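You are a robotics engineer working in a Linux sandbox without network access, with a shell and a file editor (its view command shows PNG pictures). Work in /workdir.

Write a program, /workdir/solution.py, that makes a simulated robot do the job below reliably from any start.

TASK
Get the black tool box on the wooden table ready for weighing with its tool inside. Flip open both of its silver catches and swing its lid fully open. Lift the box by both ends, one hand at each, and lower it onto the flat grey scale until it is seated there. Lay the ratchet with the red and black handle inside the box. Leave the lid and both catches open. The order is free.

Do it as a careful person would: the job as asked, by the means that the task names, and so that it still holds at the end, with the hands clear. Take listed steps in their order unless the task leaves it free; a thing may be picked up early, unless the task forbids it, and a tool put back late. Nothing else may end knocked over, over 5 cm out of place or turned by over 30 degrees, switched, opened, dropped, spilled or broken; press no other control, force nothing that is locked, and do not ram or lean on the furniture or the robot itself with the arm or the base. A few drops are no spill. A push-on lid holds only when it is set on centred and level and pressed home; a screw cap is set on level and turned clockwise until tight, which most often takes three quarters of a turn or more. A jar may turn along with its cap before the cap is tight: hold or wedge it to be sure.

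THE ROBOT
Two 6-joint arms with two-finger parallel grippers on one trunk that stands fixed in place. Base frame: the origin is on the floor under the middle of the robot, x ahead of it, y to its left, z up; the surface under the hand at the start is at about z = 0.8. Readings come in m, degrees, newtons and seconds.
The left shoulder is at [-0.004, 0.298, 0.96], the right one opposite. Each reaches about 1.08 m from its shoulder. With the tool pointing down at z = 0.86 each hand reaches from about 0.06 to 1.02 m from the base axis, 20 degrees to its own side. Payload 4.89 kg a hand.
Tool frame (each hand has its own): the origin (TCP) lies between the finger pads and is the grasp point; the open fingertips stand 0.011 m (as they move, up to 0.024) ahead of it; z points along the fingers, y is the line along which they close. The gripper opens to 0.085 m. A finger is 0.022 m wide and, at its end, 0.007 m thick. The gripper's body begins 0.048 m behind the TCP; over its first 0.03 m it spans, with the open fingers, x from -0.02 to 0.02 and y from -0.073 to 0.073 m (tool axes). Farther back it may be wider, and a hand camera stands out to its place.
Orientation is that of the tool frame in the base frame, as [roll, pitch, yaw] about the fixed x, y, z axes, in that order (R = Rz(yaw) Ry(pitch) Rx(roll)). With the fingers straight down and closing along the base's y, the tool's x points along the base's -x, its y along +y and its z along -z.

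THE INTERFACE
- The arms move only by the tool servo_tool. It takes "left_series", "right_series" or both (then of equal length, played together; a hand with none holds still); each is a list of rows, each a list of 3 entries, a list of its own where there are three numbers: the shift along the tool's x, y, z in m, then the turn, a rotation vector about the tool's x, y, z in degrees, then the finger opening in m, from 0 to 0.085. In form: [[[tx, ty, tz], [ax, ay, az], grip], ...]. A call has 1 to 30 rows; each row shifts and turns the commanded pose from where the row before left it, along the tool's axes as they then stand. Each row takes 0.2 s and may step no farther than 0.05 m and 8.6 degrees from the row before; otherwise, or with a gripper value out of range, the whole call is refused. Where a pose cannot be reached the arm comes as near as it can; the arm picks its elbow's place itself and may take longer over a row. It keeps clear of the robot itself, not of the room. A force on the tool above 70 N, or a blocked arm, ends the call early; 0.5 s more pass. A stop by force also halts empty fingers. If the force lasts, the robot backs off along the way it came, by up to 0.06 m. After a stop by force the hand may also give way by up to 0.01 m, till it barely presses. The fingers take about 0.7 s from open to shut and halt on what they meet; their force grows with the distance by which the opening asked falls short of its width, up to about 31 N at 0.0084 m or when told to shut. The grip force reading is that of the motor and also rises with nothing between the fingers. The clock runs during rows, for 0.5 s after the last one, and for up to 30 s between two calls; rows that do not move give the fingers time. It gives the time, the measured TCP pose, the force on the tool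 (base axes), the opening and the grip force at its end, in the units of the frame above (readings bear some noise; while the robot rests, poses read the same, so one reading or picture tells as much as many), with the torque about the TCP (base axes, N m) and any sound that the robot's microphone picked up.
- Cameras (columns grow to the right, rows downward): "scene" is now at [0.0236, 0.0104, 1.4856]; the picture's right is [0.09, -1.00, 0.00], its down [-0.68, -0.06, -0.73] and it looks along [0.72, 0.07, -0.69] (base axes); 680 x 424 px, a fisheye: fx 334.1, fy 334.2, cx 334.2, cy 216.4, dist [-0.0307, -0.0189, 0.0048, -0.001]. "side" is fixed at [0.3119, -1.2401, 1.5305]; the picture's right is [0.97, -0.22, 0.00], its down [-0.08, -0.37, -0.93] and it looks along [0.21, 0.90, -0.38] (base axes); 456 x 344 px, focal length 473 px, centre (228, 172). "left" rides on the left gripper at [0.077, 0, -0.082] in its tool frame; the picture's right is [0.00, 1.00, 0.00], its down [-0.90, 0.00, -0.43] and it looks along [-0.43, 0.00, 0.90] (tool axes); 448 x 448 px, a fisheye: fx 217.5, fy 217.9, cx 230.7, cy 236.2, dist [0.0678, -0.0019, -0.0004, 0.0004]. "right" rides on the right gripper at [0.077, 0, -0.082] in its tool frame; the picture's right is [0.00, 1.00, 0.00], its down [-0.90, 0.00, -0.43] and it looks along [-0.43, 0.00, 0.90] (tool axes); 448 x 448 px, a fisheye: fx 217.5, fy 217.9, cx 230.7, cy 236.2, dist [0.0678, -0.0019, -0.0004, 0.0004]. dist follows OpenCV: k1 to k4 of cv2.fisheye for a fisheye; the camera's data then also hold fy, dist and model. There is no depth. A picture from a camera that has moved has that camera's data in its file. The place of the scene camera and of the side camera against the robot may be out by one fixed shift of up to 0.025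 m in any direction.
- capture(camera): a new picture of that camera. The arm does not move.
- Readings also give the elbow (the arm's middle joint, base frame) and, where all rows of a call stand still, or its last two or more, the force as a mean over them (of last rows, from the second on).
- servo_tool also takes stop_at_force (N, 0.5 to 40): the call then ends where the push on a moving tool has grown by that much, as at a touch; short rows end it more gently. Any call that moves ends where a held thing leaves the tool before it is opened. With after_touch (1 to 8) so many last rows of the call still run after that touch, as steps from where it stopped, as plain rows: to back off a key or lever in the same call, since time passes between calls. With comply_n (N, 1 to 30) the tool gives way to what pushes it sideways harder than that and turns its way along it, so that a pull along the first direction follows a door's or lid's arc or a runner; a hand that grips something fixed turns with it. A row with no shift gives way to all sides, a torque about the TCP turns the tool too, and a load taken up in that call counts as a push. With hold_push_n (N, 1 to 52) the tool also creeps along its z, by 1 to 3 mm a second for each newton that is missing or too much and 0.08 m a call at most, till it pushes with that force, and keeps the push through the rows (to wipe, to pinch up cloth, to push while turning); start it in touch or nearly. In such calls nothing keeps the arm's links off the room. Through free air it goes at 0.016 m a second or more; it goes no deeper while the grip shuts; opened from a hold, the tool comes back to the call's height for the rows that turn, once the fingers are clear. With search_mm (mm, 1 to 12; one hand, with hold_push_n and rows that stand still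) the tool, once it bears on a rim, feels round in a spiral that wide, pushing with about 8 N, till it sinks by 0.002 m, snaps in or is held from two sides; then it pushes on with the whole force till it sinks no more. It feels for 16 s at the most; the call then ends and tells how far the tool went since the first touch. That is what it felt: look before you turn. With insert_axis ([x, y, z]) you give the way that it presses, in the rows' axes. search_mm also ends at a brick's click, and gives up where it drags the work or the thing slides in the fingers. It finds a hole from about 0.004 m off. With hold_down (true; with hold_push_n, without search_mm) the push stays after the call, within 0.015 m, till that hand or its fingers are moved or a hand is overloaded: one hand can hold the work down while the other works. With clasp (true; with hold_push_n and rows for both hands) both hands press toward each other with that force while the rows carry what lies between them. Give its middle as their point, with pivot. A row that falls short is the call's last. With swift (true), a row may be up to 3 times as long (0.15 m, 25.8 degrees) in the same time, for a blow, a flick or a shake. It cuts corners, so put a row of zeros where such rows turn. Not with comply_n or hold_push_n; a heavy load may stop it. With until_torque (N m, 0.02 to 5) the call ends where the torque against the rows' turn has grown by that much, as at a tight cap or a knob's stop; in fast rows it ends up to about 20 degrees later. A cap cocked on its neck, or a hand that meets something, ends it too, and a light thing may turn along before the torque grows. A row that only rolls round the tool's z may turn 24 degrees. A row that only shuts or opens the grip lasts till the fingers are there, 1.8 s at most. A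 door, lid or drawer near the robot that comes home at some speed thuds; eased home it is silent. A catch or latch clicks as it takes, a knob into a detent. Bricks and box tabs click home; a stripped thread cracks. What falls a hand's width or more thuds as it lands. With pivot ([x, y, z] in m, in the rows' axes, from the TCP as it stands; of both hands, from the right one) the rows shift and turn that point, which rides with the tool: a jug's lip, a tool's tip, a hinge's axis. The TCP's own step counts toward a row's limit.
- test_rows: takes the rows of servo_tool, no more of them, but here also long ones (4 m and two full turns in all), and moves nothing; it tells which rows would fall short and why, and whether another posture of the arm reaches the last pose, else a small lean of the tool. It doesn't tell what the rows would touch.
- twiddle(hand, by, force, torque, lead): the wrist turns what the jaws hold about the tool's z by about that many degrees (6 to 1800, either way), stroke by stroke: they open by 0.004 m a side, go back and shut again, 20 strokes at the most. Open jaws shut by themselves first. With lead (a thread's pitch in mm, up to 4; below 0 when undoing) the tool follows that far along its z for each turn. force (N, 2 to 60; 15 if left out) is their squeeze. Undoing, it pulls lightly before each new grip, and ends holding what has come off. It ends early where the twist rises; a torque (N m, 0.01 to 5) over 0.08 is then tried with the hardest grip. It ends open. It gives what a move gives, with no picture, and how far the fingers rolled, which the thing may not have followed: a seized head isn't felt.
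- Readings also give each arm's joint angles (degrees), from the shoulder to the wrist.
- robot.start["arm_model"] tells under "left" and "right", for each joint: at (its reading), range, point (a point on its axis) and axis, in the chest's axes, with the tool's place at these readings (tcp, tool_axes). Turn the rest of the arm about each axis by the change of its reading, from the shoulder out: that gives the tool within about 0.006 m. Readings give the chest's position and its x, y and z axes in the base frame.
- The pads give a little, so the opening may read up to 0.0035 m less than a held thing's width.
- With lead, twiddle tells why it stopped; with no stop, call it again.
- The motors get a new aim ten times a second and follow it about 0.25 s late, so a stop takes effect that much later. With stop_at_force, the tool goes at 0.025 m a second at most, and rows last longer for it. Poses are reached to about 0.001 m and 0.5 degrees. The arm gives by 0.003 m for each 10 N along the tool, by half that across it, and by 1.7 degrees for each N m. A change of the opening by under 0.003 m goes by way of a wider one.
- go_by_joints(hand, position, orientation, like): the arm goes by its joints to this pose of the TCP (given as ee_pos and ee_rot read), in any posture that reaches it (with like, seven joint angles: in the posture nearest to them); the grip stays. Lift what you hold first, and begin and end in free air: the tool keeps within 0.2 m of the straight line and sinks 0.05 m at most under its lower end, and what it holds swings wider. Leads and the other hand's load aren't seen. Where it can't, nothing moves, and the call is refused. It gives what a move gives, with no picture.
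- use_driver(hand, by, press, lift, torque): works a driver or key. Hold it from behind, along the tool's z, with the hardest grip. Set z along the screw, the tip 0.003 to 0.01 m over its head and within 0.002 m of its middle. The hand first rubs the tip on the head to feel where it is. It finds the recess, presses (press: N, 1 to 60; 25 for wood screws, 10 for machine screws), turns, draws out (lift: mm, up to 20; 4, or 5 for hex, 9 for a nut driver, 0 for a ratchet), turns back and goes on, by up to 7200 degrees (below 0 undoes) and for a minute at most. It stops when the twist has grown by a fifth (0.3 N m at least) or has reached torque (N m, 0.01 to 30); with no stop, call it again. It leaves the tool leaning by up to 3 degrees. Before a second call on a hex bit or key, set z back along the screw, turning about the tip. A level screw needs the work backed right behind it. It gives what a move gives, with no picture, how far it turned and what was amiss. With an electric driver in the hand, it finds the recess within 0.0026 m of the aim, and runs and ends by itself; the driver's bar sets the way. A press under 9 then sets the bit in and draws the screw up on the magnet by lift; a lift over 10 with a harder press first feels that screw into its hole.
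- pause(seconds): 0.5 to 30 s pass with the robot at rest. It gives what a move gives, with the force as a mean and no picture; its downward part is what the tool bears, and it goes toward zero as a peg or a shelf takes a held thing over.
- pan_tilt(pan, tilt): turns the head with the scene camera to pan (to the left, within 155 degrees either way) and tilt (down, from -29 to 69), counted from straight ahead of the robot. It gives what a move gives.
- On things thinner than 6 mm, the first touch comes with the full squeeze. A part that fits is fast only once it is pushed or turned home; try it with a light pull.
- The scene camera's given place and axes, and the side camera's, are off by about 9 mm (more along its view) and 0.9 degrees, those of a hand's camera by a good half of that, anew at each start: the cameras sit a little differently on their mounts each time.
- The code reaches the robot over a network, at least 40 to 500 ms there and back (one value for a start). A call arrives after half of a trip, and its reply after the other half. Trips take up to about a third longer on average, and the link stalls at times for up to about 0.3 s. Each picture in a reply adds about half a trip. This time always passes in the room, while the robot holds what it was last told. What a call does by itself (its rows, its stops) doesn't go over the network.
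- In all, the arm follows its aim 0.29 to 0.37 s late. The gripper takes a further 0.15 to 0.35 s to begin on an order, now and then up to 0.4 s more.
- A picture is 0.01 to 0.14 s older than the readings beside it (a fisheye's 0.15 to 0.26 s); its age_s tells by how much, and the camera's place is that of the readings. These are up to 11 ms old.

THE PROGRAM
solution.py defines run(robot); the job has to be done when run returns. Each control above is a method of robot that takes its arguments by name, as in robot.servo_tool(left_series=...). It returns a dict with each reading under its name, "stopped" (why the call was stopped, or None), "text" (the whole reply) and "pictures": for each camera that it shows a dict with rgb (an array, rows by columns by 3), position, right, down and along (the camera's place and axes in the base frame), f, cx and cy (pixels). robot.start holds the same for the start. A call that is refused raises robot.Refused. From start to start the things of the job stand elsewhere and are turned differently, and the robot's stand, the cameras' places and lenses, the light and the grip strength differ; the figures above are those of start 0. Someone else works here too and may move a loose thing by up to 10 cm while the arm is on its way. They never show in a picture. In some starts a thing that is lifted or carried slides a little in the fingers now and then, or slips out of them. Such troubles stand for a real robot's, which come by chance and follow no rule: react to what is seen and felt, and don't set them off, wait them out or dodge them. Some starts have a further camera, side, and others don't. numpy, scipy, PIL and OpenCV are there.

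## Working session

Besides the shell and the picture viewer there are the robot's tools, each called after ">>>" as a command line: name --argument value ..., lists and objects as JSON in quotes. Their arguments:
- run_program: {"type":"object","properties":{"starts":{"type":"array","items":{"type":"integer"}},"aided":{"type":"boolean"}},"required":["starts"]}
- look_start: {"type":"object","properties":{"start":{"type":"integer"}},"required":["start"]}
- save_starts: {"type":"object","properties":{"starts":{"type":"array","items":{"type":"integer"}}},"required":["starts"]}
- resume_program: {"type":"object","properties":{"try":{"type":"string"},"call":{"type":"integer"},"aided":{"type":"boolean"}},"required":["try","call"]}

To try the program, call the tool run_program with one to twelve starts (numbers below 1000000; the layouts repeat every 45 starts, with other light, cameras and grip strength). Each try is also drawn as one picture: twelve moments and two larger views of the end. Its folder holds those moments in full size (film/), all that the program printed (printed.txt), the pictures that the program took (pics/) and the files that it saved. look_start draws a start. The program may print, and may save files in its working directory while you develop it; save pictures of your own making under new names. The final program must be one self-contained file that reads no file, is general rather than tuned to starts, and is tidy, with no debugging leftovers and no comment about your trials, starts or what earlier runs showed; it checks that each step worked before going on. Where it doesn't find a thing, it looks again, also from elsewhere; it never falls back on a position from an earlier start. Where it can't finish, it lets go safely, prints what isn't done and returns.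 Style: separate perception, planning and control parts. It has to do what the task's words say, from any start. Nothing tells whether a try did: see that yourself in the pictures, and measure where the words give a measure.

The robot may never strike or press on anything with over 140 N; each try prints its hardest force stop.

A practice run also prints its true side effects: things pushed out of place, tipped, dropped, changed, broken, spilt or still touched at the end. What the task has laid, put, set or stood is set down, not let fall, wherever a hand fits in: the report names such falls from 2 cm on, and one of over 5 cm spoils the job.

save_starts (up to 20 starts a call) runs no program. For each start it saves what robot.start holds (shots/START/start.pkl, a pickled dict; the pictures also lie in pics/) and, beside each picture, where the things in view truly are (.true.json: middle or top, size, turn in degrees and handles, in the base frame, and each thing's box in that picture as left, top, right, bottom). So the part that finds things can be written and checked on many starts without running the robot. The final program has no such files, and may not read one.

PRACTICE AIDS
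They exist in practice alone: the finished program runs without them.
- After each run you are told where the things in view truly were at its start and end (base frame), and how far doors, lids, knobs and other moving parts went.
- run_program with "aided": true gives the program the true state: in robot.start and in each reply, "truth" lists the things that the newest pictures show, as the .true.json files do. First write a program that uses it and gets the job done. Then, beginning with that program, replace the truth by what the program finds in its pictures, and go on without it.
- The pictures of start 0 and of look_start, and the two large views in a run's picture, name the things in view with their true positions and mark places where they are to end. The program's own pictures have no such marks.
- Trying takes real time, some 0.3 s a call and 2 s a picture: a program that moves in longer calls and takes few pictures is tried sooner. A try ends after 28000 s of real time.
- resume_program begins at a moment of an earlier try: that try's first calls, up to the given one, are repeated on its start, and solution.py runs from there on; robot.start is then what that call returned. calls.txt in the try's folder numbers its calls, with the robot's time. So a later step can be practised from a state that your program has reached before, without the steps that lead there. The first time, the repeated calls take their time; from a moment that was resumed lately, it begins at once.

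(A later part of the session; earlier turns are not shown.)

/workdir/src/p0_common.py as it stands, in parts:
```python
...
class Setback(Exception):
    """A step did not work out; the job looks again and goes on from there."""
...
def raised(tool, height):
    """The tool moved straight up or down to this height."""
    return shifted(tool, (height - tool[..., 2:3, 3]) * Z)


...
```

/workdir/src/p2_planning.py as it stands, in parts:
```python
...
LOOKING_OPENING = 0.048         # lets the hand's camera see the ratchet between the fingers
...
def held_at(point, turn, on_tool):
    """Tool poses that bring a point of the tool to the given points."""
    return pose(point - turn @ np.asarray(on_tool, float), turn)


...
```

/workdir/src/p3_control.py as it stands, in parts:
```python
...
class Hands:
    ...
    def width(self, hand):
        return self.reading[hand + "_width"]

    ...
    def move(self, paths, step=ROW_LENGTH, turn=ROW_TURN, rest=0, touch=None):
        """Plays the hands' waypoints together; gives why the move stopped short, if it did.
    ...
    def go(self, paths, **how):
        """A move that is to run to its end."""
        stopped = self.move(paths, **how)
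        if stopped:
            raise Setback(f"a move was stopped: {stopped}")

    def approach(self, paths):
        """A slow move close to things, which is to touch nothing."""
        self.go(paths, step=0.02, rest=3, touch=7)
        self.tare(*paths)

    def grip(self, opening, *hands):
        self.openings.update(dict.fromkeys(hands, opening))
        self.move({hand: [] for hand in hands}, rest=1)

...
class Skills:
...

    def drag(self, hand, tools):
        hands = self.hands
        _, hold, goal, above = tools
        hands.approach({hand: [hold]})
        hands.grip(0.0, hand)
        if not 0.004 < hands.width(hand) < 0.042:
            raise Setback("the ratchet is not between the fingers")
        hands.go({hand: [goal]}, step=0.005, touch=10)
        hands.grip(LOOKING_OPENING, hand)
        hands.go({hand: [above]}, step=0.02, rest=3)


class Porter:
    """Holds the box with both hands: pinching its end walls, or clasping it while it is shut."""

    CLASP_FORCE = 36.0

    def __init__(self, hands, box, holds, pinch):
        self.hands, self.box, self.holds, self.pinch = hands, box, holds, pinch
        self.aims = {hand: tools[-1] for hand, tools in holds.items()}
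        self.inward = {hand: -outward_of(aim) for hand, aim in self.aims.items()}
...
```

```bash
cd /workdir && sed -n 1,380p src/p2_planning.py
```

```text
# =============================================================================
# Planning
# =============================================================================

HEAD = [Block.spanning((-0.14, 0.0), (-0.04, 0.04), (0.8, 1.5)),
        Block.spanning((-0.12, 0.09), (-0.11, 0.11), (1.41, 1.6))]
DOWN = aimed(-Z, -X)
HOVER = 0.205                   # height of the fingertips over the table between steps
CARRY_HEIGHT = 0.047            # of the box's floor over the table
CATCH_PIVOT = np.array([0.0, 0.12, 0.091])
CATCH_STOP = 0.088              # height of the open catch's thumb tab
BAR_OPENING = 0.03
WALL_OPENING = 0.045
RATCHET_OPENING = 0.032
LOOKING_OPENING = 0.048         # lets the hand's camera see the ratchet between the fingers
CLASP_GAP = 0.003               # between fingertips and box where a clasp begins
COVERING_COST = 12.0            # of a seat on which the box lies over the scale's button
CAMERA_PLACE = np.array([0.077, 0.0, -0.082])
CAMERA_AIM = unit([-0.22, 0.0, 0.97])  # toward the part of the picture that the fingers leave free
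JOINT_WEIGHTS = np.array([2.0, 2.0, 1.5, 1.0, 1.0, 0.7])


@dataclass
class Ways:
    """Many ways to do one thing: tool poses (way, step, 4, 4), and what speaks against each."""
    tools: np.ndarray
    costs: np.ndarray
    opening: float


@dataclass
class Choice:
    """One hand's way, in the frame of the thing that it works on."""
    cost: float = np.inf
    hand: str = None
    tools: np.ndarray = None
    goal: np.ndarray = None


@dataclass
class Carry:
    """Each hand's hovering, ready and holding pose on the box."""
    cost: float = np.inf
    holds: dict = None
    slides: bool = False


def cheapest(options, default):
    return min(options, key=lambda option: option.cost, default=default)


def combinations(*values):
    return np.array(list(itertools.product(*values)), float).T


def leaning(lean, sway, roll):
    """Fingers down, rolled, swayed toward +y and then leant toward +x."""
    return about(Y, -lean) @ about(X, sway) @ about(Z, roll) @ DOWN


def held_at(point, turn, on_tool):
    """Tool poses that bring a point of the tool to the given points."""
    return pose(point - turn @ np.asarray(on_tool, float), turn)


def catch_ways(side):
    """Shut fingers push the thumb tab outward round its pivot, then down onto its stop."""
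    lean, sway, roll = combinations((-10, 0, 12, 25, 40), np.arange(-45, 46, 15), (0, 180))
    turn, tip = leaning(lean, sway, roll), (0.0, 0.0, fingertip(0.0))

    def extent(way):
        return np.abs(way @ turn[:, :, :2].transpose(1, 0, 2).reshape(3, -1)).reshape(-1, 2) @ (0.011, 0.007)

    depth = -0.1205 - extent(X) + 0.035 * np.tan(np.radians(np.minimum(lean, 0)))
    steps = []
    for angle in (0, 20, 40, 60):
        swing = about(X, -side * angle)
        touch = CATCH_PIVOT * (1, side, 1) + swing @ (0.0, side * 0.011, 0.046)
        inner = -side * swing[:, 1]
        steps.append(held_at(touch + extent(inner)[:, None] * inner + depth[:, None] * X, turn, tip))
    start = shifted(steps[0], -side * (0.016 + 0.015 * np.sin(np.radians(np.maximum(-side * sway, 0))))[:, None] * Y)
    pressed = shifted(steps[-1], (0.0, side * 0.002, -0.017))
    hover = shifted(start, (HOVER - 0.137) * Z)
    tools = np.stack([hover, start, *steps, pressed, shifted(pressed, (-0.005, 0.0, HOVER - CATCH_STOP))], 1)
    return Ways(tools, (np.where(lean < 0, 4, 1) * lean / 45) ** 2 + (sway / 50) ** 2, 0.0)


def lid_ways(release):
    """The fingers pinch the lid's bar, which rolls between them up to the angle of release.

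    Gives the ways and the lid's angle at each of their steps.
    """
    first, last, sway, roll = combinations((5, 20, 35, 50, 65), np.arange(-45, 76, 15),
                                           np.arange(-45, 46, 15), (90, 270))
    angles = np.linspace(0, release, 15)
    lean = first[:, None] + (last - first)[:, None] * angles / release
    arc = held_at(apply(swung(angles), LID_BAR), leaning(lean, sway[:, None], roll[:, None]), (0.0, 0.0, 0.007))
    before, after = backed(arc[:, :1], 0.04), backed(arc[:, -1:], 0.04)
    tools = np.concatenate([raised(before, HOVER + 0.022), before, arc, after, shifted(after, 0.04 * Z)], 1)
    costs = ((first - 35) / 60) ** 2 + ((first - last - 30) / 120) ** 2 + (sway / 50) ** 2
    return Ways(tools, costs + (LID_OPEN - release) / 12, BAR_OPENING), np.r_[0, 0, angles, LID_OPEN, LID_OPEN]


def pinch_ways(end, balance):
    """One finger inside an end wall and one outside, at the box's point of balance."""
    lean, sway, roll = combinations(np.arange(-20, 51, 10), (0, 10, -10, 20, -20), (0, 180))
    hold = held_at((balance, end * (BOX_HALF[1] - BOX_WALL / 2), 0.099), leaning(lean, sway, roll), (0.0, 0.0, 0.005))
    hold = shifted(hold, np.maximum(0.0003 * np.abs(sway), 0.0007 * (lean - 35))[:, None] * Z)
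    tools = np.stack([raised(hold, HOVER + 0.022), hold, hold], 1)
    return Ways(tools, (lean / 55) ** 2 + (sway / 16) ** 2, WALL_OPENING)


def clasp_ways(heading, y=0.0):
    """Both open fingertips lean against the face that looks toward this heading.

    On a long face, y tells where along it; there the hand stays higher, over the catch.
    """
    into, along = combinations((0, 10, 18, 28, 45), np.arange(-60, 61, 15))
    facing = about(Z, heading)
    turn, outward = facing @ about(X, along) @ about(Y, into) @ aimed(-Z, X), facing[:, 0]
    height = np.interp(into, (0, 10, 28), (0.135, 0.128, 0.115) if y else (0.135, 0.11, 0.095))
    touch = outward * (np.abs(outward[:2]) @ BOX_HALF) + y * Y + height[:, None] * Z
    hold = held_at(touch + CLASP_GAP * outward, turn, (-0.011, 0.0, fingertip(FULL_OPENING)))
    ready = shifted(hold, 0.009 * outward)
    tools = np.stack([raised(shifted(ready, 0.012 * outward), HOVER + 0.05), ready, hold], 1)
    return Ways(tools, ((into - 24) / (40 if y else 28)) ** 2 + (along / 60) ** 2, FULL_OPENING)


def fitting(ways, parts):
    """Those of the ways to hold the box that meet no part of it on the way down."""
    hover, ready, hold = ways.tools.swapaxes(0, 1)
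    path = [shifted(ready, share * (hover - ready)[:, :3, 3]) for share in np.linspace(0, 1, 15)]
    spheres = hand_spheres(ways.opening)
    centres = apply(np.array([*path, hold]), spheres[:, :3])
    clear = np.all([part.distance(centres) > spheres[:, 3] + spheres[:, 4] for part in parts], (0, 1, 3))
    return Ways(ways.tools[clear], ways.costs[clear], ways.opening)


def ratchet_ways():
    """The fingers close on the shaft, their tips just clear of what it lies on."""
    lean, roll = combinations((0, 15, -15, 30, -30), (0, 180))
    height = 0.004 + 0.008 * np.abs(np.sin(np.radians(lean)))
    hold = held_at(RATCHET_GRIP * X + height[:, None] * Z, leaning(lean, 0 * lean, roll), (0.0, 0.0, fingertip(0.012)))
    hold = shifted(hold, 0.008 * np.tan(np.radians(lean))[:, None] * X)
    return Ways(np.stack([raised(hold, HOVER + 0.022), hold], 1), (lean / 25) ** 2, RATCHET_OPENING)


def drag_ways(shift):
    """The fingers close on the ratchet's handle or head, or higher than the scale on its stud, and slide it."""
    grips = np.array([(-0.025, 0.005), (-0.055, 0.005), (-0.083, 0.005), (0.083, 0.005), (0.083, SCALE_TOP + 0.003)])
    index, lean, sway, roll = combinations(range(len(grips)), (0, 20, -20, 40, -40), (0, 20, -20), (0, 180))
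    x, height = grips[index.astype(int)].T
    tips = height + 0.009 * np.abs(np.sin(np.radians(lean))) + 0.025 * np.abs(np.sin(np.radians(sway)))
    hold = held_at(x[:, None] * X + tips[:, None] * Z, leaning(lean, sway, roll), (0.0, 0.0, fingertip(0.025)))
    goal = shifted(hold, shift)
    tools = np.stack([raised(hold, HOVER + 0.022), hold, goal, raised(goal, HOVER + 0.022)], 1)
    return Ways(tools, (lean / 25) ** 2 + 100 * (tips - 0.005), LOOKING_OPENING)


def drag_goals(world):
    """Poses on bare wood that the ratchet can slide to without meeting the scale or the box, nearest first."""
    distance, heading = combinations((0.04, 0.07, 0.1), np.arange(0, 360, 30))
    shifts = distance[:, None] * about(Z, heading)[:, :, 0]
    outline = apply(world.ratchet, patch((RATCHET_HALF[0], 0.008), (11, 2)) + 0.009 * Z)
    passed = outline + np.linspace(0, 1, 6)[:, None, None, None] * shifts[:, None]
    free = on_table(world.table, passed[-1], 0.02).all(-1)
    free &= (world.bare(passed[-1]) | (RATCHET.placed(world.ratchet).distance(passed[-1]) < 0.02)).mean(-1) > 0.8
    for block in (SCALE.placed(world.scale), FOOTPRINT.placed(world.box)):
        gaps = block.distance(passed).min(-1)
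        free &= gaps[1:].min(0) > np.minimum(gaps[0], 0.015) - 0.001
    return shifted(world.ratchet, shifts[free])


def ratchet_beds():
    """Places for the ratchet on the box's floor, and what speaks against each."""
    x, y, yaw = combinations((0.0, 0.015), (-0.06, -0.03, 0.0, 0.03, 0.06), np.arange(0, 360, 15))
    beds = flat_pose(x, y, yaw, BOX_WALL) @ pose(-RATCHET_GRIP * X)
    corners = apply(beds, patch(RATCHET_HALF, (2, 2)))
    fits = (np.abs(corners[..., :2]) < np.subtract(BOX_HALF, 0.02)).all((1, 2))
    return beds[fits], (0.3 * np.cos(np.radians(yaw)) ** 2 + (y / 0.15) ** 2)[fits]


def ratchet_spheres(hold):
    """Spheres round the ratchet, in the frame of the tool that holds it."""
    centres = apply(inverse(hold), np.linspace(-0.086, 0.086, 7)[:, None] * X + 0.016 * Z)
    return np.column_stack([centres, np.full(7, 0.016), np.full(7, 0.004)])


def seats(world, offsets):
    """Poses of the box on the scale, and what speaks against each; it is to spare the tare button.

    Each is also given shifted along the box's length by the offsets.
    """
    yaws = np.arange(0, 360, 7.5)
    centred = world.scale @ flat_pose(0.0, 0.0, yaws, SCALE_TOP)
    button = apply(inverse(centred), apply(world.scale, TARE))[:, 0]
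    aside = -np.sign(button) * (BOX_HALF[0] + TARE_RADIUS + 0.003 - np.abs(button))
    spared = (aside > -0.026) & (aside < 0.018)
    off_centre = centred @ pose(aside[:, None] * X)
    frames = np.concatenate([off_centre[spared], centred @ pose(-0.006 * X)])
    extra = np.abs(aside[spared]) - np.abs(aside).min()
    costs = np.concatenate([(extra / 0.012) ** 2, np.full(len(yaws), COVERING_COST)])
    return (np.concatenate([frames @ pose(offset * Y) for offset in offsets]),
            np.concatenate([costs + (offset / 0.012) ** 2 for offset in offsets]))


def route(start, goal, slides):
    """The box's way: straight over the table, or up, across while it turns, and down."""
    if slides:
        return filled([start, goal], 0.04, 10.0)
    ends = [raised(frame, TABLE_Z + CARRY_HEIGHT) for frame in (start, goal)]
    return np.concatenate([start[None], filled(ends, 0.08, 15.0), goal[None]])


@functools.cache
def hold_kinds(lid, open_catches, balance):
    if lid:
        kinds = [([pinch_ways(end, balance) for end in (1, -1)], 1.0, False)]
    else:
        kinds = [([clasp_ways(90), clasp_ways(270)], 1.6, False)]
        kinds += [([clasp_ways(0, y), clasp_ways(180, y)], 6.0, True) for y in (0.124, -0.124)]
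    parts = World(lid=lid, open_catches=open_catches).box_blocks()
    return [([fitting(ways, parts) for ways in pair][::order], cost, slides)
            for pair, cost, slides in kinds for order in (1, -1)]


def holds_for(world, may_slide):
    """Ways to hold the box as (ways of the left and the right hand, cost, whether it only slides).

    It is lifted by its two ends alone. Clasped across one end, it is just slid on the table.
    """
    kinds = hold_kinds(world.lid, world.open_catches, round(balance_of(world), 3))
    return [kind for kind in kinds if not kind[2] or may_slide and is_on_table(world.box)]


def is_on_table(box):
    return box[2, 3] < TABLE_Z + SCALE_TOP / 2


def has_room(world, frames):
    """For poses of the box on the table, whether only bare wood lies under it."""
    room = world.bare(apply(frames, patch(np.add(BOX_HALF, 0.012), (7, 13)))).all(-1)
    room[room] = stays_off(frames[room], SCALE, world.scale, 0.02)
    if not world.ratchet_inside:
        room[room] = stays_off(frames[room], RATCHET, world.ratchet, 0.02)
    return room


def thinned(tools):
    """Just so many of a dense run of poses that each step fits one row."""
    kept = [tools[0]]
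    for previous, tool in itertools.pairwise(tools):
        if steps_between(kept[-1], tool, ROW_LENGTH, ROW_TURN) > 1:
            kept.append(previous)
    return np.array(kept + [tools[-1]])


def gap_between(one, other):
    """The least gap between two sets of spheres, each given as centres and radii."""
    (centres, radii), (others, other_radii) = one[:2], other[:2]
    squares = ((centres ** 2).sum(-1)[..., :, None] + (others ** 2).sum(-1)[..., None, :]
               - 2 * centres @ np.swapaxes(others, -1, -2))
    return (np.sqrt(np.maximum(squares, 0)) - radii[:, None] - other_radii).min((-1, -2))


def strain(ease):
    """What speaks against a pose: nothing at an ease of 1, and everything below 0."""
    return np.where(ease < 0, np.inf, 1.5 * (1 - np.clip(ease, 0, 1)) ** 2)


@dataclass
class Room:
    """What an arm has to keep clear of. Riding blocks are given in frames of their own."""
    blocks: list
    riding: list = ()
    frames: np.ndarray = None
    other_arm: tuple = None
    floor: float = TABLE_Z
    load: np.ndarray = None     # spheres in the tool's frame
    table: np.ndarray = None    # a load stays above it


class Planner:
    """Chooses how each step is done, by reach and by clearance."""

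    def __init__(self, arms):
        self.arms = arms
        self.parks = {hand: pose((0.3, 0.27 * arm.side, 1.26), DOWN) for hand, arm in arms.items()}
        self.parked = {hand: arm.spheres(self.parks[hand], FULL_OPENING) for hand, arm in arms.items()}
        self.catch_ways = {side: catch_ways(side) for side in (1, -1)}
        self.lid_ways = [lid_ways(release) for release in (LID_OPEN - 1.5, 95.0, 86.0)]
        self.ratchet_ways, self.beds = ratchet_ways(), ratchet_beds()
        self.mishaps = []

    @staticmethod
    def other(hand):
        return HANDS[hand == "left"]

    @staticmethod
    def surroundings(world, without=()):
        parts = [] if "box" in without or world.box is None else world.box_blocks(without)
        return HEAD + world.fence_blocks() + world.loose_blocks(without) + [part.placed(world.box) for part in parts]

    def reach_ease(self, hand, tools):
        return self.arms[hand].joints(tools)[1] / 0.02

    def ease(self, hand, tools, opening, room, angles=None, extra=0.0):
        """For each pose: 1 or more where it is comfortable, 0 where it is just possible."""
        centres, radii, wanted = self.arms[hand].spheres(tools, opening, angles)
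        links = len(Arm.LINK_RADII)
        if room.load is not None:
            centres = np.concatenate([centres, apply(tools, room.load[:, :3])], -2)
            radii, wanted = np.append(radii, room.load[:, 3]), np.append(wanted, room.load[:, 4])
        moving = centres[..., 3:, :]
        gaps = np.full(moving.shape[:-1], np.inf)
        for block in room.blocks:
            gaps = np.minimum(gaps, block.distance(moving))
        local = apply(inverse(room.frames), moving) if room.riding else None
        for block in room.riding:
            gaps = np.minimum(gaps, block.distance(local))
        floors = np.where(np.arange(3, len(radii)) < links, TABLE_Z, room.floor)
        gaps = np.minimum(gaps - np.asarray(extra)[..., None], moving[..., 2] - floors)
        ease = ((gaps - radii[3:] - wanted[3:]) / (2 * wanted[3:])).min(-1)
        arms = gap_between((centres[..., links - 3:, :], radii[links - 3:]), (centres[..., :7, :], radii[:7]))
        if room.other_arm is not None:
            arms = np.minimum(arms, gap_between((centres, radii), room.other_arm))
        return np.minimum(ease, (arms - 0.025) / 0.04)

    def doubts(self, hand, tools):
        """What speaks against ways that pass a pose at which this hand has failed before."""
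        misses = [inverse(tool) @ tools for own, tool in self.mishaps if own == hand]
        return sum(0.5 * ((np.linalg.norm(miss[..., :3, 3], axis=-1) < 0.07)
                          & (np.trace(miss, axis1=-2, axis2=-1) > 3.98)).any(1) for miss in misses)

    def ranked(self, hand, tools, costs, opening, room, count=1):
        """The best few (cost, index) among ways given in the base frame."""
        bounds = costs + strain(self.reach_ease(hand, tools).min(1)) + self.doubts(hand, tools)
        order = np.argsort(bounds)[:np.isfinite(bounds).sum()]
        found = []
        for start in range(0, len(order), 12):
            some = order[start:start + 12]
            if len(found) >= count and found[count - 1][0] <= bounds[some[0]]:
                break
            totals = bounds[some] + strain(self.ease(hand, tools[some], opening, room).min(1))
            found = sorted(found + [pair for pair in zip(totals, some) if np.isfinite(pair[0])])
        return found[:count]

    def choose(self, ways, frame, room, hands=HANDS):
        return cheapest([Choice(cost, hand, ways.tools[index]) for hand in hands
                         for cost, index in self.ranked(hand, frame @ ways.tools, ways.costs, ways.opening,
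                                                        replace(room, other_arm=self.parked[self.other(hand)]))],
                        Choice())

    def catch(self, world, side):
        return self.choose(self.catch_ways[side], world.box, Room(self.surroundings(world, [f"catch{side:+d}"])))

    def lid(self, world):
        blocks, best = self.surroundings(world, ["lid", "handle"]), Choice()
        for ways, angles in self.lid_ways:
            if ways.costs.min() < best.cost:
                room = Room(blocks, [LID], world.box @ swung(angles))
                best = cheapest([best, self.choose(ways, world.box, room)], None)
        return best

    def opening_cost(self, world):
        catches = sum(self.catch(world, side).cost for side in {1, -1} - world.open_catches)
        return catches + (self.lid(replace(world, open_catches=frozenset((1, -1)))).cost if np.isfinite(catches) else 0)

    def lay(self, world, hand, hold):
        """Where in the box this hand can lay the ratchet that it holds so."""
        beds, costs = self.beds
        down = beds @ hold
        tools = np.stack([shifted(down, (BOX_RIM + 0.035) * Z), down, raised(down, HOVER + 0.022)], 1)
        room = Room(self.surroundings(world, ["ratchet", "floor"]), other_arm=self.parked[self.other(hand)])
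        found = self.ranked(hand, world.box @ tools, costs, RATCHET_OPENING, room)
        return cheapest([Choice(cost, hand, tools[index], beds[index]) for cost, index in found], Choice())

    def picks(self, world, hand):
```

```bash
cd /workdir && ls runs | tail -12; grep -v Tracker.update runs/032_start109/trace.txt | cut -c1-220 | sed -n 100,175p
```

```text
029_start128
029_start129
029_start130
029_start131
030_start130
031_start130
032_start103
032_start109
032_start111
032_start117
032_start119
032_start99
  #74 t189 n12 l [0.304 0.268 1.264] F[-0.2 -0.2  0.4] M[-0.02  0.    0.05] w0.0854 
  #75 t195 n27 r [ 0.5   -0.124  1.255] F[ 0.3  1.1 -0.4] M[-0.04  0.   -0.01] w0.0482 
  #76 t201 n27 r [ 0.753 -0.236  1.027] F[ 0.1 -0.1  0. ] M[ 0.01  0.02 -0.01] w0.0482 
  #77 pic right
Eyes.search_ratchet -> True in=False (0.7606 -0.2036 -98.6) err(0.6 0.4 -0.6)
  #78 t208 n11 r [ 0.756 -0.238  0.877] F[ 0.2 -0.1 -0.1] M[ 0.01  0.   -0.01] w0.0482 
  #79 pic right
Eyes.search_ratchet -> True in=False (0.7610 -0.2051 -98.6) err(1.0 -1.1 -0.6)
Skills.pick right
  #80 t210 n1 r [ 0.756 -0.238  0.877] F[-0.2 -0.1 -0.1] M[ 0.01 -0.01  0.02] w0.0321 
  #81 t214 n6 r [ 0.758 -0.236  0.828] F[0.2 0.1 0.2] M[ 0.01 -0.02  0.03] w0.0321 
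  #82 t215 n6 r [ 0.756 -0.242  0.827] F[-0.1 -1.3  0.4] M[ 0.03  0.01 -0.01] w0.0321 
  #83 t217 n1 r [ 0.756 -0.242  0.827] F[-0.7  0.3  0.1] M[ 0.    0.02 -0.01] w0.0151 
  #84 t219 n8 r [ 0.756 -0.242  0.844] F[-0.1  0.1 -2.2] M[ 0.02 -0.01 -0.01] w0.0151 
  #85 t220 n3 r [ 0.754 -0.242  0.88 ] F[ 0.4  0.5 -2.9] M[0.   0.02 0.  ] w0.0151 
  #86 t226 n25 r [ 0.636 -0.285  1.235] F[-0.2 -1.1  0.1] M[ 0.01 -0.01 -0.02] w0.0000 ['heard: thud', 'stopped in row 22 (right hand): the held thing left the tool; the commanded pose is now the measured one']
SETBACK a move was stopped: stopped in row 22 (right hand): the held thing left the tool; the commanded pose is now the measured one
Job.let_go
Job.survey
  #87 t229 n13 r [ 0.299 -0.27   1.26 ] F[-0.4 -0.2  0.2] M[-0.02 -0.03  0.  ] w0.0851 
  #89 pic scene
  #90 pic left
  #91 pic right
Eyes.search_box -> True lid 105 (0.4107 0.1002 -0.2) err(-0.3 0.2 -0.2) sp0.9
Eyes.search_scale -> True (0.5622 0.3923 -128.2) err(2.2 -0.7 0.8)
Eyes.search_ratchet -> True in=False (0.6332 -0.2484 -47.3) err(-3.8 -1.4 0.7)
plan: ratchet carryS(0.01,0.02,105) 3s
Job.put_ratchet_in
  #92 t242 n23 r [ 0.656 -0.277  1.03 ] F[ 0.5  0.1 -0.2] M[-0.03  0.   -0.02] w0.0485 
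  #93 pic right
Eyes.search_ratchet -> True in=False (0.6379 -0.2472 -48.4) err(0.9 -0.2 -0.4)
  #94 t250 n11 r [ 0.663 -0.269  0.875] F[-0.   0.1  0.3] M[0.   0.01 0.01] w0.0485 
  #95 pic right
Eyes.search_ratchet -> True in=False (0.6371 -0.2459 -47.3) err(0.1 1.1 0.7)
Skills.pick right
  #96 t251 n1 r [ 0.663 -0.269  0.875] F[-0.  -0.  -0.1] M[-0.02  0.01 -0.02] w0.0325 
  #97 t255 n6 r [ 0.663 -0.269  0.826] F[ 0.3  0.3 -0. ] M[-0.02  0.01  0.02] w0.0318 
  #98 t256 n4 r [ 0.659 -0.271  0.827] F[ 0.2 -0.5  0.3] M[-0.03  0.01 -0.03] w0.0326 
  #99 t258 n1 r [ 0.659 -0.271  0.827] F[-0.4 -0.5  0.3] M[-0.02  0.06  0.04] w0.0156 
  #100 t260 n8 r [ 0.659 -0.271  0.844] F[-0.1  0.  -2.3] M[ 0.   -0.02 -0.04] w0.0156 
  #101 t261 n3 r [ 0.659 -0.27   0.878] F[ 0.3 -0.7 -2.2] M[-0.03 -0.04  0.  ] w0.0156 
  #102 t266 n23 r [ 0.507 -0.131  1.226] F[ 1.2 -1.  -1.1] M[ 0.03  0.14 -0.01] w0.0000 ['heard: thud', 'stopped in row 22 (right hand): the held thing left the tool; the commanded pose is now the measured one']
SETBACK a move was stopped: stopped in row 22 (right hand): the held thing left the tool; the commanded pose is now the measured one
Job.let_go
Job.survey
  #103 t269 n11 r [ 0.299 -0.266  1.258] F[-0.7 -0.4  0. ] M[-0.02  0.    0.  ] w0.0851 
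  #105 pic scene
  #106 pic left
  #107 pic right
Eyes.search_box -> True lid 105 (0.4109 0.1002 -0.1) err(-0.1 0.2 -0.1) sp0.8
Eyes.search_scale -> True (0.5622 0.3923 -128.2) err(2.2 -0.7 0.8)
Eyes.search_ratchet -> True in=False (0.5223 -0.1530 -1.5) err(-0.7 -1.0 1.5)
  #108 t278 n13 r [ 0.468 -0.162  1.029] F[ 0.5  0.3 -0.1] M[ 0.02  0.01 -0.02] w0.0483 
  #109 pic right
Eyes.search_ratchet -> True in=False (0.5234 -0.1519 -3.2) err(0.4 0.1 -0.2)
Skills.drag right
  #110 t287 n13 r [ 0.466 -0.159  0.837] F[ 0.3 -0.3  0.4] M[ 0.05  0.02 -0.02] w0.0483 
  #111 t289 n1 r [ 0.466 -0.159  0.837] F[-0.   0.2  0.3] M[ 0.   -0.01 -0.01] w0.0260 
  #112 t290 n8 r [ 0.471 -0.166  0.845] F[ 2.2 -3.4 11.7] M[-0.01 -0.12 -0.01] w0.0002 ['stopped in row 4 (right hand): the force on the tool changed by as much as was asked; the commanded pose now l']
SETBACK a move was stopped: stopped in row 4 (right hand): the force on the tool changed by as much as was asked; the commanded pose now lies on the row's line, as far along as the tool got
Job.let_go
  #113 t292 n12 r [ 0.47  -0.164  0.846] F[ 0.3  0.8 -0.5] M[0.04 0.02 0.  ] w0.0002 ['stopped in row 1 (right hand): the held thing left the tool; the commanded pose is now the measured one']
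Job.survey
  #114 t296 n18 r [ 0.298 -0.272  1.26 ] F[-0.6  0.   0.2] M[-0.02  0.    0.  ] w0.0849 
  #116 pic scene
  #117 pic left
  #118 pic right
Eyes.search_box -> True lid 105 (0.4109 0.1002 -0.1) err(-0.1 0.2 -0.1) sp0.9
Eyes.search_scale -> True (0.5622 0.3923 -128.2) err(2.2 -0.7 0.8)
Eyes.search_ratchet -> True in=False (0.5251 -0.1535 -3.0) err(-0.9 1.5 1.0)
  #119 t305 n14 r [ 0.609 -0.162  1.027] F[ 0.4  0.1 -0.2] M[-0.03 -0.01 -0.02] w0.0485 
  #120 pic right
Eyes.search_ratchet -> True in=False (0.5263 -0.1557 -5.2) err(0.3 -0.7 -1.2)
Skills.drag right
  #121 t314 n13 r [ 0.608 -0.173  0.837] F[0.  0.1 0. ] M[-0.03 -0.02 -0.04] w0.0485 
  #122 t316 n1 r [ 0.608 -0.174  0.838] F[-0.6 -1.7  2. ] M[-0.15  0.03  0.07] w0.0240 
```

```bash
cd /workdir && cp -r src /tmp/src_w8 && python3 - <<'E'
import re
p='src/p3_control.py'; s=open(p).read()
old=s[s.index('    def drag(self, hand, tools):'):s.index('class Porter:')]
new='''    def drag(self, hand, tools):
        hands = self.hands
        _, hold, goal, above = tools
        hands.approach({hand: [hold]})
        hands.grip(0.0, hand)
        slid = 0.004 < hands.width(hand) < 0.042 and not hands.move({hand: [goal]}, step=0.005, touch=10)
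        hands.grip(LOOKING_OPENING, hand)
        hands.go({hand: [raised(hands.aims[hand], above[2, 3])]}, step=0.02, rest=3)
        if not slid:
            raise Setback("the ratchet was not slid all the way")


'''
s=s.replace(old,new); open(p,'w').write(s)
p='src/p2_planning.py'; s=open(p).read()
s=s.replace("+ 0.025 * np.abs(np.sin(np.radians(sway)))\n    hold = held_at(x[:, None]","+ 0.016 * np.abs(np.sin(np.radians(sway)))\n    hold = held_at(x[:, None]")
open(p,'w').write(s)
E
diff -r src /tmp/src_w8; sed -n 380,703p src/p2_planning.py; grep -v Tracker.update runs/032_start109/trace.txt | cut -c1-220 | sed -n 176,215p; sed -n 100,112p runs/032_start109/calls.txt | cut -c1-150
```

```text
diff -r src/p2_planning.py /tmp/src_w8/p2_planning.py
155c155
<     tips = height + 0.009 * np.abs(np.sin(np.radians(lean))) + 0.016 * np.abs(np.sin(np.radians(sway)))
---
>     tips = height + 0.009 * np.abs(np.sin(np.radians(lean))) + 0.025 * np.abs(np.sin(np.radians(sway)))
diff -r src/p3_control.py /tmp/src_w8/p3_control.py
170c170,172
<         slid = 0.004 < hands.width(hand) < 0.042 and not hands.move({hand: [goal]}, step=0.005, touch=10)
---
>         if not 0.004 < hands.width(hand) < 0.042:
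>             raise Setback("the ratchet is not between the fingers")
>         hands.go({hand: [goal]}, step=0.005, touch=10)
172,174c174
<         hands.go({hand: [raised(hands.aims[hand], above[2, 3])]}, step=0.02, rest=3)
<         if not slid:
<             raise Setback("the ratchet was not slid all the way")
---
>         hands.go({hand: [above]}, step=0.02, rest=3)
    def picks(self, world, hand):
        """The ways (cost, tools) in which this hand can take the ratchet up."""
        ways = self.ratchet_ways
        room = Room(self.surroundings(world, ["ratchet", "floor"]), other_arm=self.parked[self.other(hand)])
        return [(cost, ways.tools[index])
                for cost, index in self.ranked(hand, world.ratchet @ ways.tools, ways.costs, ways.opening, room, 10)]

    def ratchet(self, world):
        """How to take the ratchet so that the same hold also lays it in the box."""
        best = Choice()
        for hand in HANDS:
            for cost, tools in self.picks(world, hand):
                if cost < best.cost:
                    laying = self.lay(world, hand, tools[1])
                    best = cheapest([best, Choice(cost + laying.cost, hand, tools, laying.goal)], None)
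        return best

    def drag(self, world):
        """How to slide the ratchet into the open, if it lies where no hand can take it up."""
        def picking_cost(ratchet):
            return min((cost for hand in HANDS for cost, _ in self.picks(replace(world, ratchet=ratchet), hand)),
                       default=np.inf)

        best = Choice()
        if world.ratchet_inside or np.isfinite(picking_cost(world.ratchet)):
            return best
        room = Room(self.surroundings(world, ["ratchet"]))
        for goal in drag_goals(world):
            shift = apply(inverse(world.ratchet), goal[:3, 3])
            cost = picking_cost(goal) + 5 * np.linalg.norm(shift)
            if cost < best.cost:
                choice = self.choose(drag_ways(shift), world.ratchet, room)
                best = cheapest([best, replace(choice, cost=cost + choice.cost)], None)
        return best

    def lookout(self, world, hand, target, earlier=()):
        """A pose from which the hand's camera looks down on the target, turned unlike earlier ones."""
        around = np.arange(0, 360, 30)
        heading, tilt, roll, distance = combinations(around, (5, 20, 35, 50), around, (0.34, 0.42))
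        turn = about(Z, heading) @ leaning(tilt, 0 * tilt, roll - heading)
        tools = pose(target - (turn @ CAMERA_PLACE) - distance[:, None] * (turn @ CAMERA_AIM), turn)
        costs = (tilt / 35) ** 2 + distance + (self.arms[hand].joints(tools)[0][:, 5] / 250) ** 2
        for tool in earlier:
            costs += 1.5 * (1 + turn[:, :, 0] @ tool[:3, 0])
        costs[tools[:, 2, 3] < TABLE_Z + HOVER + 0.04] = np.inf
        blocks = [Block(block.frame, block.half + 0.015) for block in self.surroundings(world)]
        room = Room(blocks, other_arm=self.parked[self.other(hand)])
        found = self.ranked(hand, tools[:, None], costs, FULL_OPENING, room)
        return tools[found[0][1]] if found else None

    def travel(self, hand, start, goal, opening, room):
        """Tool poses through free air, joint by joint and by way of up to two more poses."""
        arm = self.arms[hand]
        lifted = [shifted(end, rise * Z + pull * unit((arm.shoulder - end[:3, 3]) * (1, 1, 0)))
                  for end in (start, goal) for rise, pull in ((0.07, 0), (0.16, 0), (0.07, 0.1), (0.16, 0.2))]
        high = pose(lattice((0.3, 0.45, 0.6), arm.side * np.array((-0.05, 0.12, 0.29)), 1.28), DOWN)
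        nodes, slack = arm.joints(np.concatenate([[start, goal], lifted, high]))
        nodes[-len(high):, 5] = nodes[:2, 5].mean()
        nodes = np.concatenate([nodes[:2], nodes[2:][slack[2:] > 0]])
        centres, radii, wanted = arm.spheres(np.stack([start, goal]), opening)
        lowest = (centres[..., 2] - radii - 3 * wanted)[:, len(Arm.LINK_RADII):].min()
        room = replace(room, floor=min(room.floor, lowest - 0.02))
        least = min(0.0, self.ease(hand, np.stack([start, goal]), opening, room).min() - 0.2)

        def leg(first, second):
            count = int(np.abs(nodes[second] - nodes[first]).max() / 2.5) + 2
            return np.linspace(nodes[first], nodes[second], count)

        @functools.cache
        def is_free(first, second, width):
            tools = arm.tool_pose(leg(first, second))
            if width and room.load is not None and not on_table(room.table, tools[:, :3, 3]).all():
                return False
            from_ends = np.linalg.norm(tools[:, None, :3, 3] - [start[:3, 3], goal[:3, 3]], axis=-1).min(1)
            extra = np.clip(0.3 * (from_ends - 0.02), 0, width)
            return self.ease(hand, tools, opening, room, leg(first, second), extra).min() >= least

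        chains = [(0, *vias, 1) for count in range(3) for vias in itertools.permutations(range(2, len(nodes)), count)]
        chains.sort(key=lambda chain: np.linalg.norm(np.diff(nodes[list(chain)], axis=0) * JOINT_WEIGHTS, axis=1).sum())
        for width, chain in itertools.product((0.035, 0.012, 0.0), chains):
            if all(is_free(*pair, width) for pair in itertools.pairwise(chain)):
                return thinned(arm.tool_pose(np.concatenate([leg(*pair) for pair in itertools.pairwise(chain)])))
        return None

    def box_is_clear(self, world, frames):
        """For poses of the box, whether it stays off the fence and the robot's trunk."""
        parts = [BODY, LID.placed(swung(world.lid)), catch_block(1, True), catch_block(-1, True)]
        points = apply(frames, np.concatenate([part.surface_points(0.1) for part in parts]))
        clear = points[..., 0].min(-1) > 0.08
        for block in HEAD + world.fence_blocks():
            clear &= block.distance(points).min(-1) > 0.015
        for arm in self.arms.values():
            clear &= np.linalg.norm((points - arm.shoulder)[..., :2], axis=-1).min(-1) > 0.1
        return clear

    def carry(self, world, goal):
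        """How both hands take the box to the goal: pinching its end walls, or clasping it while it is shut."""
        best = Carry()
        for pair, base, slides in holds_for(world, may_slide=is_on_table(goal)):
            way = route(world.box, goal, slides)
            base += 2.0 * (not world.ratchet_inside and not stays_off(way, RATCHET, world.ratchet, 0.0).all())
            if base >= best.cost or not self.box_is_clear(world, way[1:]).all():
                continue
            if slides and not has_room(world, way[1:]).all():
                continue
            frames, steps = np.concatenate([way[:1], way, way[-1:]]), [0] + [2] * len(way) + [0]
            room = Room(self.surroundings(world, ["box", "ratchet"]), world.box_blocks(), frames)
            tools = [frames @ ways.tools[:, steps] for ways in pair]
            ranks = [self.ranked(hand, own, ways.costs, ways.opening, room, 6)
                     for hand, own, ways in zip(HANDS, tools, pair)]
            for picks in itertools.product(*ranks):
                cost = base + picks[0][0] + picks[1][0]
                if cost < best.cost:
                    bulk = [self.arms[hand].spheres(own[index], ways.opening)
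                            for hand, own, ways, (_, index) in zip(HANDS, tools, pair, picks)]
                    holds = {hand: ways.tools[index] for hand, ways, (_, index) in zip(HANDS, pair, picks)}
                    cost += strain((gap_between(*bulk).min() - 0.02) / 0.04)
                    best = cheapest([best, Carry(cost, holds, slides)], None)
        return best


@dataclass
class Step:
    kind: str                   # "open", "ratchet" or "carry"
    goal: np.ndarray = None     # of a carry onto the scale: in the scale's frame
    onto_scale: bool = False


@dataclass
class Plan:
    cost: float = np.inf
    steps: list = ()


class Strategy:
    """Finds the order of the steps, and a first stop for a box that stands awkwardly.

    The box passes three phases: shut, open, and open with the ratchet in it.
    Its poses are numbered: where it stands, the stops, then the seats on the
    scale. All plans are rated by hopeful costs; the steps of the best one are
    planned in full, which corrects their costs, till a good plan holds up.
    """

    def __init__(self, planner, world, grid=None, offsets=(0.0,)):
        self.planner, self.world = planner, world
        self.phase = 2 if world.ratchet_inside else 1 if world.lid else 0
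        stops, stop_costs = (np.zeros((0, 4, 4)), []) if grid is None else self._stops(grid)
        seat_frames, seat_costs = seats(world, offsets)
        self.frames = np.concatenate([world.box[None], stops, seat_frames])
        self.places = 1 + len(stops)
        self.seat_costs = np.concatenate([np.zeros(self.places), seat_costs])
        self.first = np.concatenate([[0.0], stop_costs])
        self.work = [self._opening_costs(), 0.3 * (np.arange(len(self.frames)) >= self.places)]
        covered = np.where(stays_off(seat_frames, RATCHET, world.ratchet, 0.02), 0.0, np.inf)
        starts = self.frames[:self.places]
        pinches = self._carry_costs(self._world_at(0, 2), starts, seat_frames) + seat_costs
        clasps = pinches if self.phase else self._carry_costs(world, starts, seat_frames) + seat_costs
        self.carries = [clasps + covered + 2.5, pinches + covered, pinches]
        self.checked = set()

    def _stops(self, grid):
        """Those poses of the grid that the box may be taken to, and the hopeful costs of that."""
        world = self.world
        frames = grid[has_room(world, grid)]
        costs = self._carry_costs(world, world.box[None], frames, may_slide=True)[0]
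        return frames[np.isfinite(costs)], costs[np.isfinite(costs)]

    def _world_at(self, node, phase):
        world = replace(self.world, box=self.frames[node])
        if phase > 0:
            world = world.opened()
        if phase > 1:
            inside = inverse(self.world.box) @ world.ratchet if world.ratchet_inside else pose(-RATCHET_GRIP * X)
            world = replace(world, ratchet_inside=True, ratchet=world.box @ inside)
        return world

    def _hold_costs(self, hand, ways, world, frames):
        """Half of the cost of each way to hold the box, at each of these poses."""
        tools = frames[:, None] @ ways.tools[:, 2]
        costs = ways.costs / 2 + strain(self.planner.reach_ease(hand, tools))
        nodes, picks = np.nonzero(np.isfinite(costs))
        for some in np.array_split(np.arange(len(nodes)), len(nodes) // 2000 + 1):
            room = Room(HEAD + world.fence_blocks(), [LID.placed(swung(world.lid))], frames[nodes[some]])
            ease = self.planner.ease(hand, tools[nodes[some], picks[some]], ways.opening, room)
            costs[nodes[some], picks[some]] += strain(ease)
        return costs

    def _carry_costs(self, world, starts, goals, may_slide=False):
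        """Hopeful costs of taking the box from each start to each goal, judged by the two poses alone."""
        best = np.full((len(starts), len(goals)), np.inf)
        clear = self.planner.box_is_clear(world, goals)
        turns = wrapped(yaw_of(goals) - yaw_of(starts)[:, None])
        shifts = (goals - starts[:, None])[..., :3, 3] * (1, 1, 0)
        passed = (shifted(starts[:, None] @ pose(turn=about(Z, share * turns)), share * shifts)
                  for share in (0.25, 0.5, 0.75))
        swept = clear & np.all([has_room(world, frames) for frames in passed], 0) if may_slide else None
        for pair, base, slides in holds_for(world, may_slide):
            total = np.where(swept if slides else clear, base, np.inf) + np.zeros_like(best)
            for hand, ways in zip(HANDS, pair):
                rows, columns = (np.flatnonzero(np.isfinite(total).any(axis)) for axis in (1, 0))
                takes = self._hold_costs(hand, ways, world, starts[rows])
                usable = np.isfinite(takes).any(0)
                kept = Ways(ways.tools[usable], ways.costs[usable], ways.opening)
                leaves = self._hold_costs(hand, kept, world, goals[columns])
                total[np.ix_(rows, columns)] += (takes[:, None, usable] + leaves).min(-1, initial=np.inf)
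            best = np.minimum(best, total)
        return best + (turns / 120) ** 2 + np.linalg.norm(shifts, axis=-1)

    def _reach_costs(self, ways, steps, stride=1):
        tools = self.frames[:, None, None] @ ways.tools[::stride][:, steps]
        return np.min([(ways.costs[::stride] + strain(self.planner.reach_ease(hand, tools).min(-1))).min(1)
                       for hand in HANDS], 0)

    def _opening_costs(self):
        if self.phase > 0:
            return np.zeros(len(self.frames))
        costs = np.min([self._reach_costs(ways, [2, -3], 7) for ways, _ in self.planner.lid_ways[::2]], 0)
        for side in {1, -1} - self.world.open_catches:
            costs += self._reach_costs(self.planner.catch_ways[side], [-2])
        costs[0] = 0.0
        return costs

    def _cheapest_plan(self):
        """Its cost and its steps as (phase, pose, goal); only a carry has a goal."""
        totals, count = np.full((3, *self.carries[0].shape), np.inf), self.places
        for phase in range(self.phase, 3):
            before = self.first + sum(costs[:count] for costs in self.work[self.phase:phase])
            totals[phase] = before[:, None] + self.carries[phase] + sum(costs[count:] for costs in self.work[phase:])
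        phase, place, seat = np.unravel_index(totals.argmin(), totals.shape)
        return totals.min(), ([(self.phase, 0, place)] * bool(place)
                              + [(earlier, place, None) for earlier in range(self.phase, phase)]
                              + [(phase, place, count + seat)]
                              + [(later, count + seat, None) for later in range(phase, 2)])

    def _near(self, node):
        offsets = inverse(self.frames[node]) @ self.frames
        return (np.linalg.norm(offsets[:, :2, 3], axis=1) < 0.08) & (np.abs(yaw_of(offsets)) < 16)

    def _check(self, phase, node, goal):
        """Plans one step in full, and corrects its cost and that of the steps like it."""
        planner, world, count = self.planner, self._world_at(node, phase), self.places
        if goal is None:
            costs, entry, similar = self.work[phase], node, self._near(node)
            cost = planner.ratchet(world).cost if phase else planner.opening_cost(world)
        else:
            cost = planner.carry(world, self.frames[goal]).cost + self.seat_costs[goal]
            if goal < count:
                costs, entry, similar = self.first, goal, self._near(goal)[:count]
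            else:
                costs, entry = self.carries[phase], (node, goal - count)
                similar = self._near(node)[:count, None] & self._near(goal)[count:]
        rise = max(cost - costs[entry], 0.0)
        costs[similar] += min(rise, 1.0) / 2
        costs[entry] += rise - min(rise, 1.0) / 2
        self.checked.add((phase, node, goal))
        return np.isfinite(cost)

    def _step(self, phase, goal):
        if goal is None:
            return Step("ratchet" if phase else "open")
        if goal >= self.places:
            return Step("carry", inverse(self.world.scale) @ self.frames[goal], True)
        return Step("carry", self.frames[goal])

    def search(self):
        """The best plan that holds up; one without steps if there is none."""
        for _ in range(400):
            cost, plan = self._cheapest_plan()
            unchecked = [entry for entry in reversed(plan) if entry not in self.checked]
            if not np.isfinite(cost):
                break
            if not unchecked:
                return Plan(cost, [self._step(phase, goal) for phase, _, goal in plan])
            all(self._check(*entry) for entry in unchecked)
        return Plan()


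def coarse_stops():
    return flat_pose(*combinations(np.arange(0.36, 1.0, 0.05), np.arange(-0.9, 0.5, 0.05), np.arange(0, 360, 15)))


def fine_stops(box):
    dx, dy, turn = combinations(np.arange(-0.24, 0.07, 0.02), np.arange(-0.2, 0.21, 0.02), np.arange(-90, 91, 7.5))
    return flat_pose(box[0, 3] + dx, box[1, 3] + dy, yaw_of(box) + turn)


def steps_in_place(planner, world):
    """What can be done with the box standing where it is, and whether that is all but the carry."""
    steps = [] if world.lid else [Step("open")]
    if steps and not np.isfinite(planner.opening_cost(world)):
        return [], False
    if world.ratchet_inside:
        return steps, True
    reached = planner.ratchet(world.opened()).hand is not None
    return steps + [Step("ratchet")] * reached, reached


def plan_steps(planner, world):
    """The steps that finish the job, or else those that can be done at least.

    Where the direct way is poor, a stop on the table is tried: first for the shut box, then for the open one.
    If the button can still not be spared, more seats and then finer stops round the box are searched.
    """
    in_place, complete = steps_in_place(planner, world)
    if complete and world.on_scale:
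        return in_place
    plan = Strategy(planner, world).search()
    more_seats = (0.0, -0.018, 0.018)
    for grid, offsets, poor in ((coarse_stops(), (0.0,), 5.6), (coarse_stops(), more_seats, COVERING_COST),
                                (fine_stops(world.box), more_seats, COVERING_COST)):
        if plan.cost > poor:
            plan = cheapest([plan, Strategy(planner, world, grid, offsets).search()], None)
        if plan.cost > poor + 1.4 and in_place and not world.lid:
            rest = Strategy(planner, world.opened(), grid, offsets).search()
            plan = cheapest([plan, Plan(planner.opening_cost(world) + rest.cost, [Step("open"), *rest.steps])], None)
    return list(plan.steps) or in_place


def balance_of(world):
    """x of the centre of mass of the open box and what lies in it."""
    if not world.ratchet_inside:
        return OPEN_BALANCE
    ratchet = apply(inverse(world.box) @ world.ratchet, RATCHET_GRIP * X)
    return np.average([OPEN_BALANCE, ratchet[0]], weights=[BOX_WEIGHT, RATCHET_WEIGHT])
  #123 t317 n8 r [ 0.613 -0.179  0.844] F[ 4.1 -6.3 11. ] M[-0.32 -0.13  0.05] w0.0096 ['stopped in row 3 (right hand): the force on the tool changed by as much as was asked; the commanded pose now l']
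SETBACK a move was stopped: stopped in row 3 (right hand): the force on the tool changed by as much as was asked; the commanded pose now lies on the row's line, as far along as the tool got
Job.let_go
  #124 t319 n1 r [ 0.613 -0.179  0.844] F[-0.1 -0.1  0.2] M[-0.02 -0.01  0.01] w0.0353 
  #125 t327 n12 r [ 0.613 -0.182  1.019] F[ 0.   0.5 -0.1] M[-0.02  0.04 -0.05] w0.0353 
Job.survey
  #126 t331 n14 r [ 0.3   -0.274  1.253] F[-0.6 -0.  -0.1] M[ 0.02 -0.01  0.  ] w0.0855 
  #128 pic scene
  #129 pic left
  #130 pic right
Eyes.search_box -> True lid 105 (0.4107 0.1002 -0.1) err(-0.3 0.2 -0.1) sp0.9
Eyes.search_scale -> True (0.5622 0.3923 -128.2) err(2.2 -0.7 0.8)
Eyes.search_ratchet -> True in=False (0.5290 -0.1569 -5.2) err(-2.0 1.1 -0.2)
  #131 t341 n19 r [ 0.621 -0.167  1.027] F[ 0.3  0.2 -0. ] M[-0.01  0.03 -0.03] w0.0479 
  #132 pic right
Eyes.search_ratchet -> True in=False (0.5305 -0.1581 -6.0) err(-0.5 -0.1 -1.0)
Skills.drag right
  #133 t351 n13 r [ 0.622 -0.168  0.831] F[ 0.2 -0.1  0.3] M[0.02 0.   0.  ] w0.0479 
  #134 t352 n1 r [ 0.622 -0.168  0.832] F[ 0.  -0.   0.3] M[-0.01  0.01  0.  ] w0.0335 
  #135 t354 n9 r [ 0.605 -0.177  0.831] F[-3.3 -2.8  3.4] M[-0.12  0.08 -0.02] w0.0335 ['stopped in row 7 (right hand): the force on the tool changed by as much as was asked; the commanded pose now l']
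SETBACK a move was stopped: stopped in row 7 (right hand): the force on the tool changed by as much as was asked; the commanded pose now lies on the row's line, as far along as the tool got
Job.let_go
  #136 t363 n12 r [ 0.603 -0.179  1.026] F[-0.3 -0.1 -2.2] M[-0.01 -0.1   0.01] w0.0331 
Job.survey
  #137 t367 n15 r [ 0.298 -0.273  1.258] F[-0.5 -0.3 -0.1] M[-0.01  0.02 -0.03] w0.0851 
  #139 pic scene
  #140 pic left
  #141 pic right
Eyes.search_box -> True lid 105 (0.4105 0.1003 -0.1) err(-0.5 0.3 -0.1) sp0.9
Eyes.search_scale -> True (0.5622 0.3923 -128.2) err(2.2 -0.7 0.8)
Eyes.search_ratchet -> True in=False (0.5462 -0.1861 -5.2) err(-0.8 -1.1 -0.2)
plan: ratchet carryS(0.01,0.02,105) 2s
Job.put_ratchet_in
  #142 t379 n18 r [ 0.581 -0.186  1.026] F[ 0.3  0.1 -0.2] M[-0.01 -0.03  0.  ] w0.0483 
  #143 pic right
Eyes.search_ratchet -> True in=False (0.5473 -0.1854 -5.6) err(0.3 -0.4 -0.6)
  #144 t386 n11 r [ 0.583 -0.191  0.879] F[ 0.1  0.1 -0.4] M[-0.01  0.    0.01] w0.0483 
  #145 pic right
Eyes.search_ratchet -> True in=False (0.5478 -0.1848 -4.9) err(0.8 0.2 0.1)
Skills.pick right
100 259.8 s servo_tool
101 261.1 s servo_tool
102 266.0 s servo_tool
103 268.9 s servo_tool
104 270.0 s pan_tilt
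105 270.1 s capture
106 270.2 s capture
107 270.3 s capture
108 277.6 s servo_tool
109 277.6 s capture
110 287.0 s servo_tool
111 289.1 s servo_tool
112 290.4 s servo_tool
```

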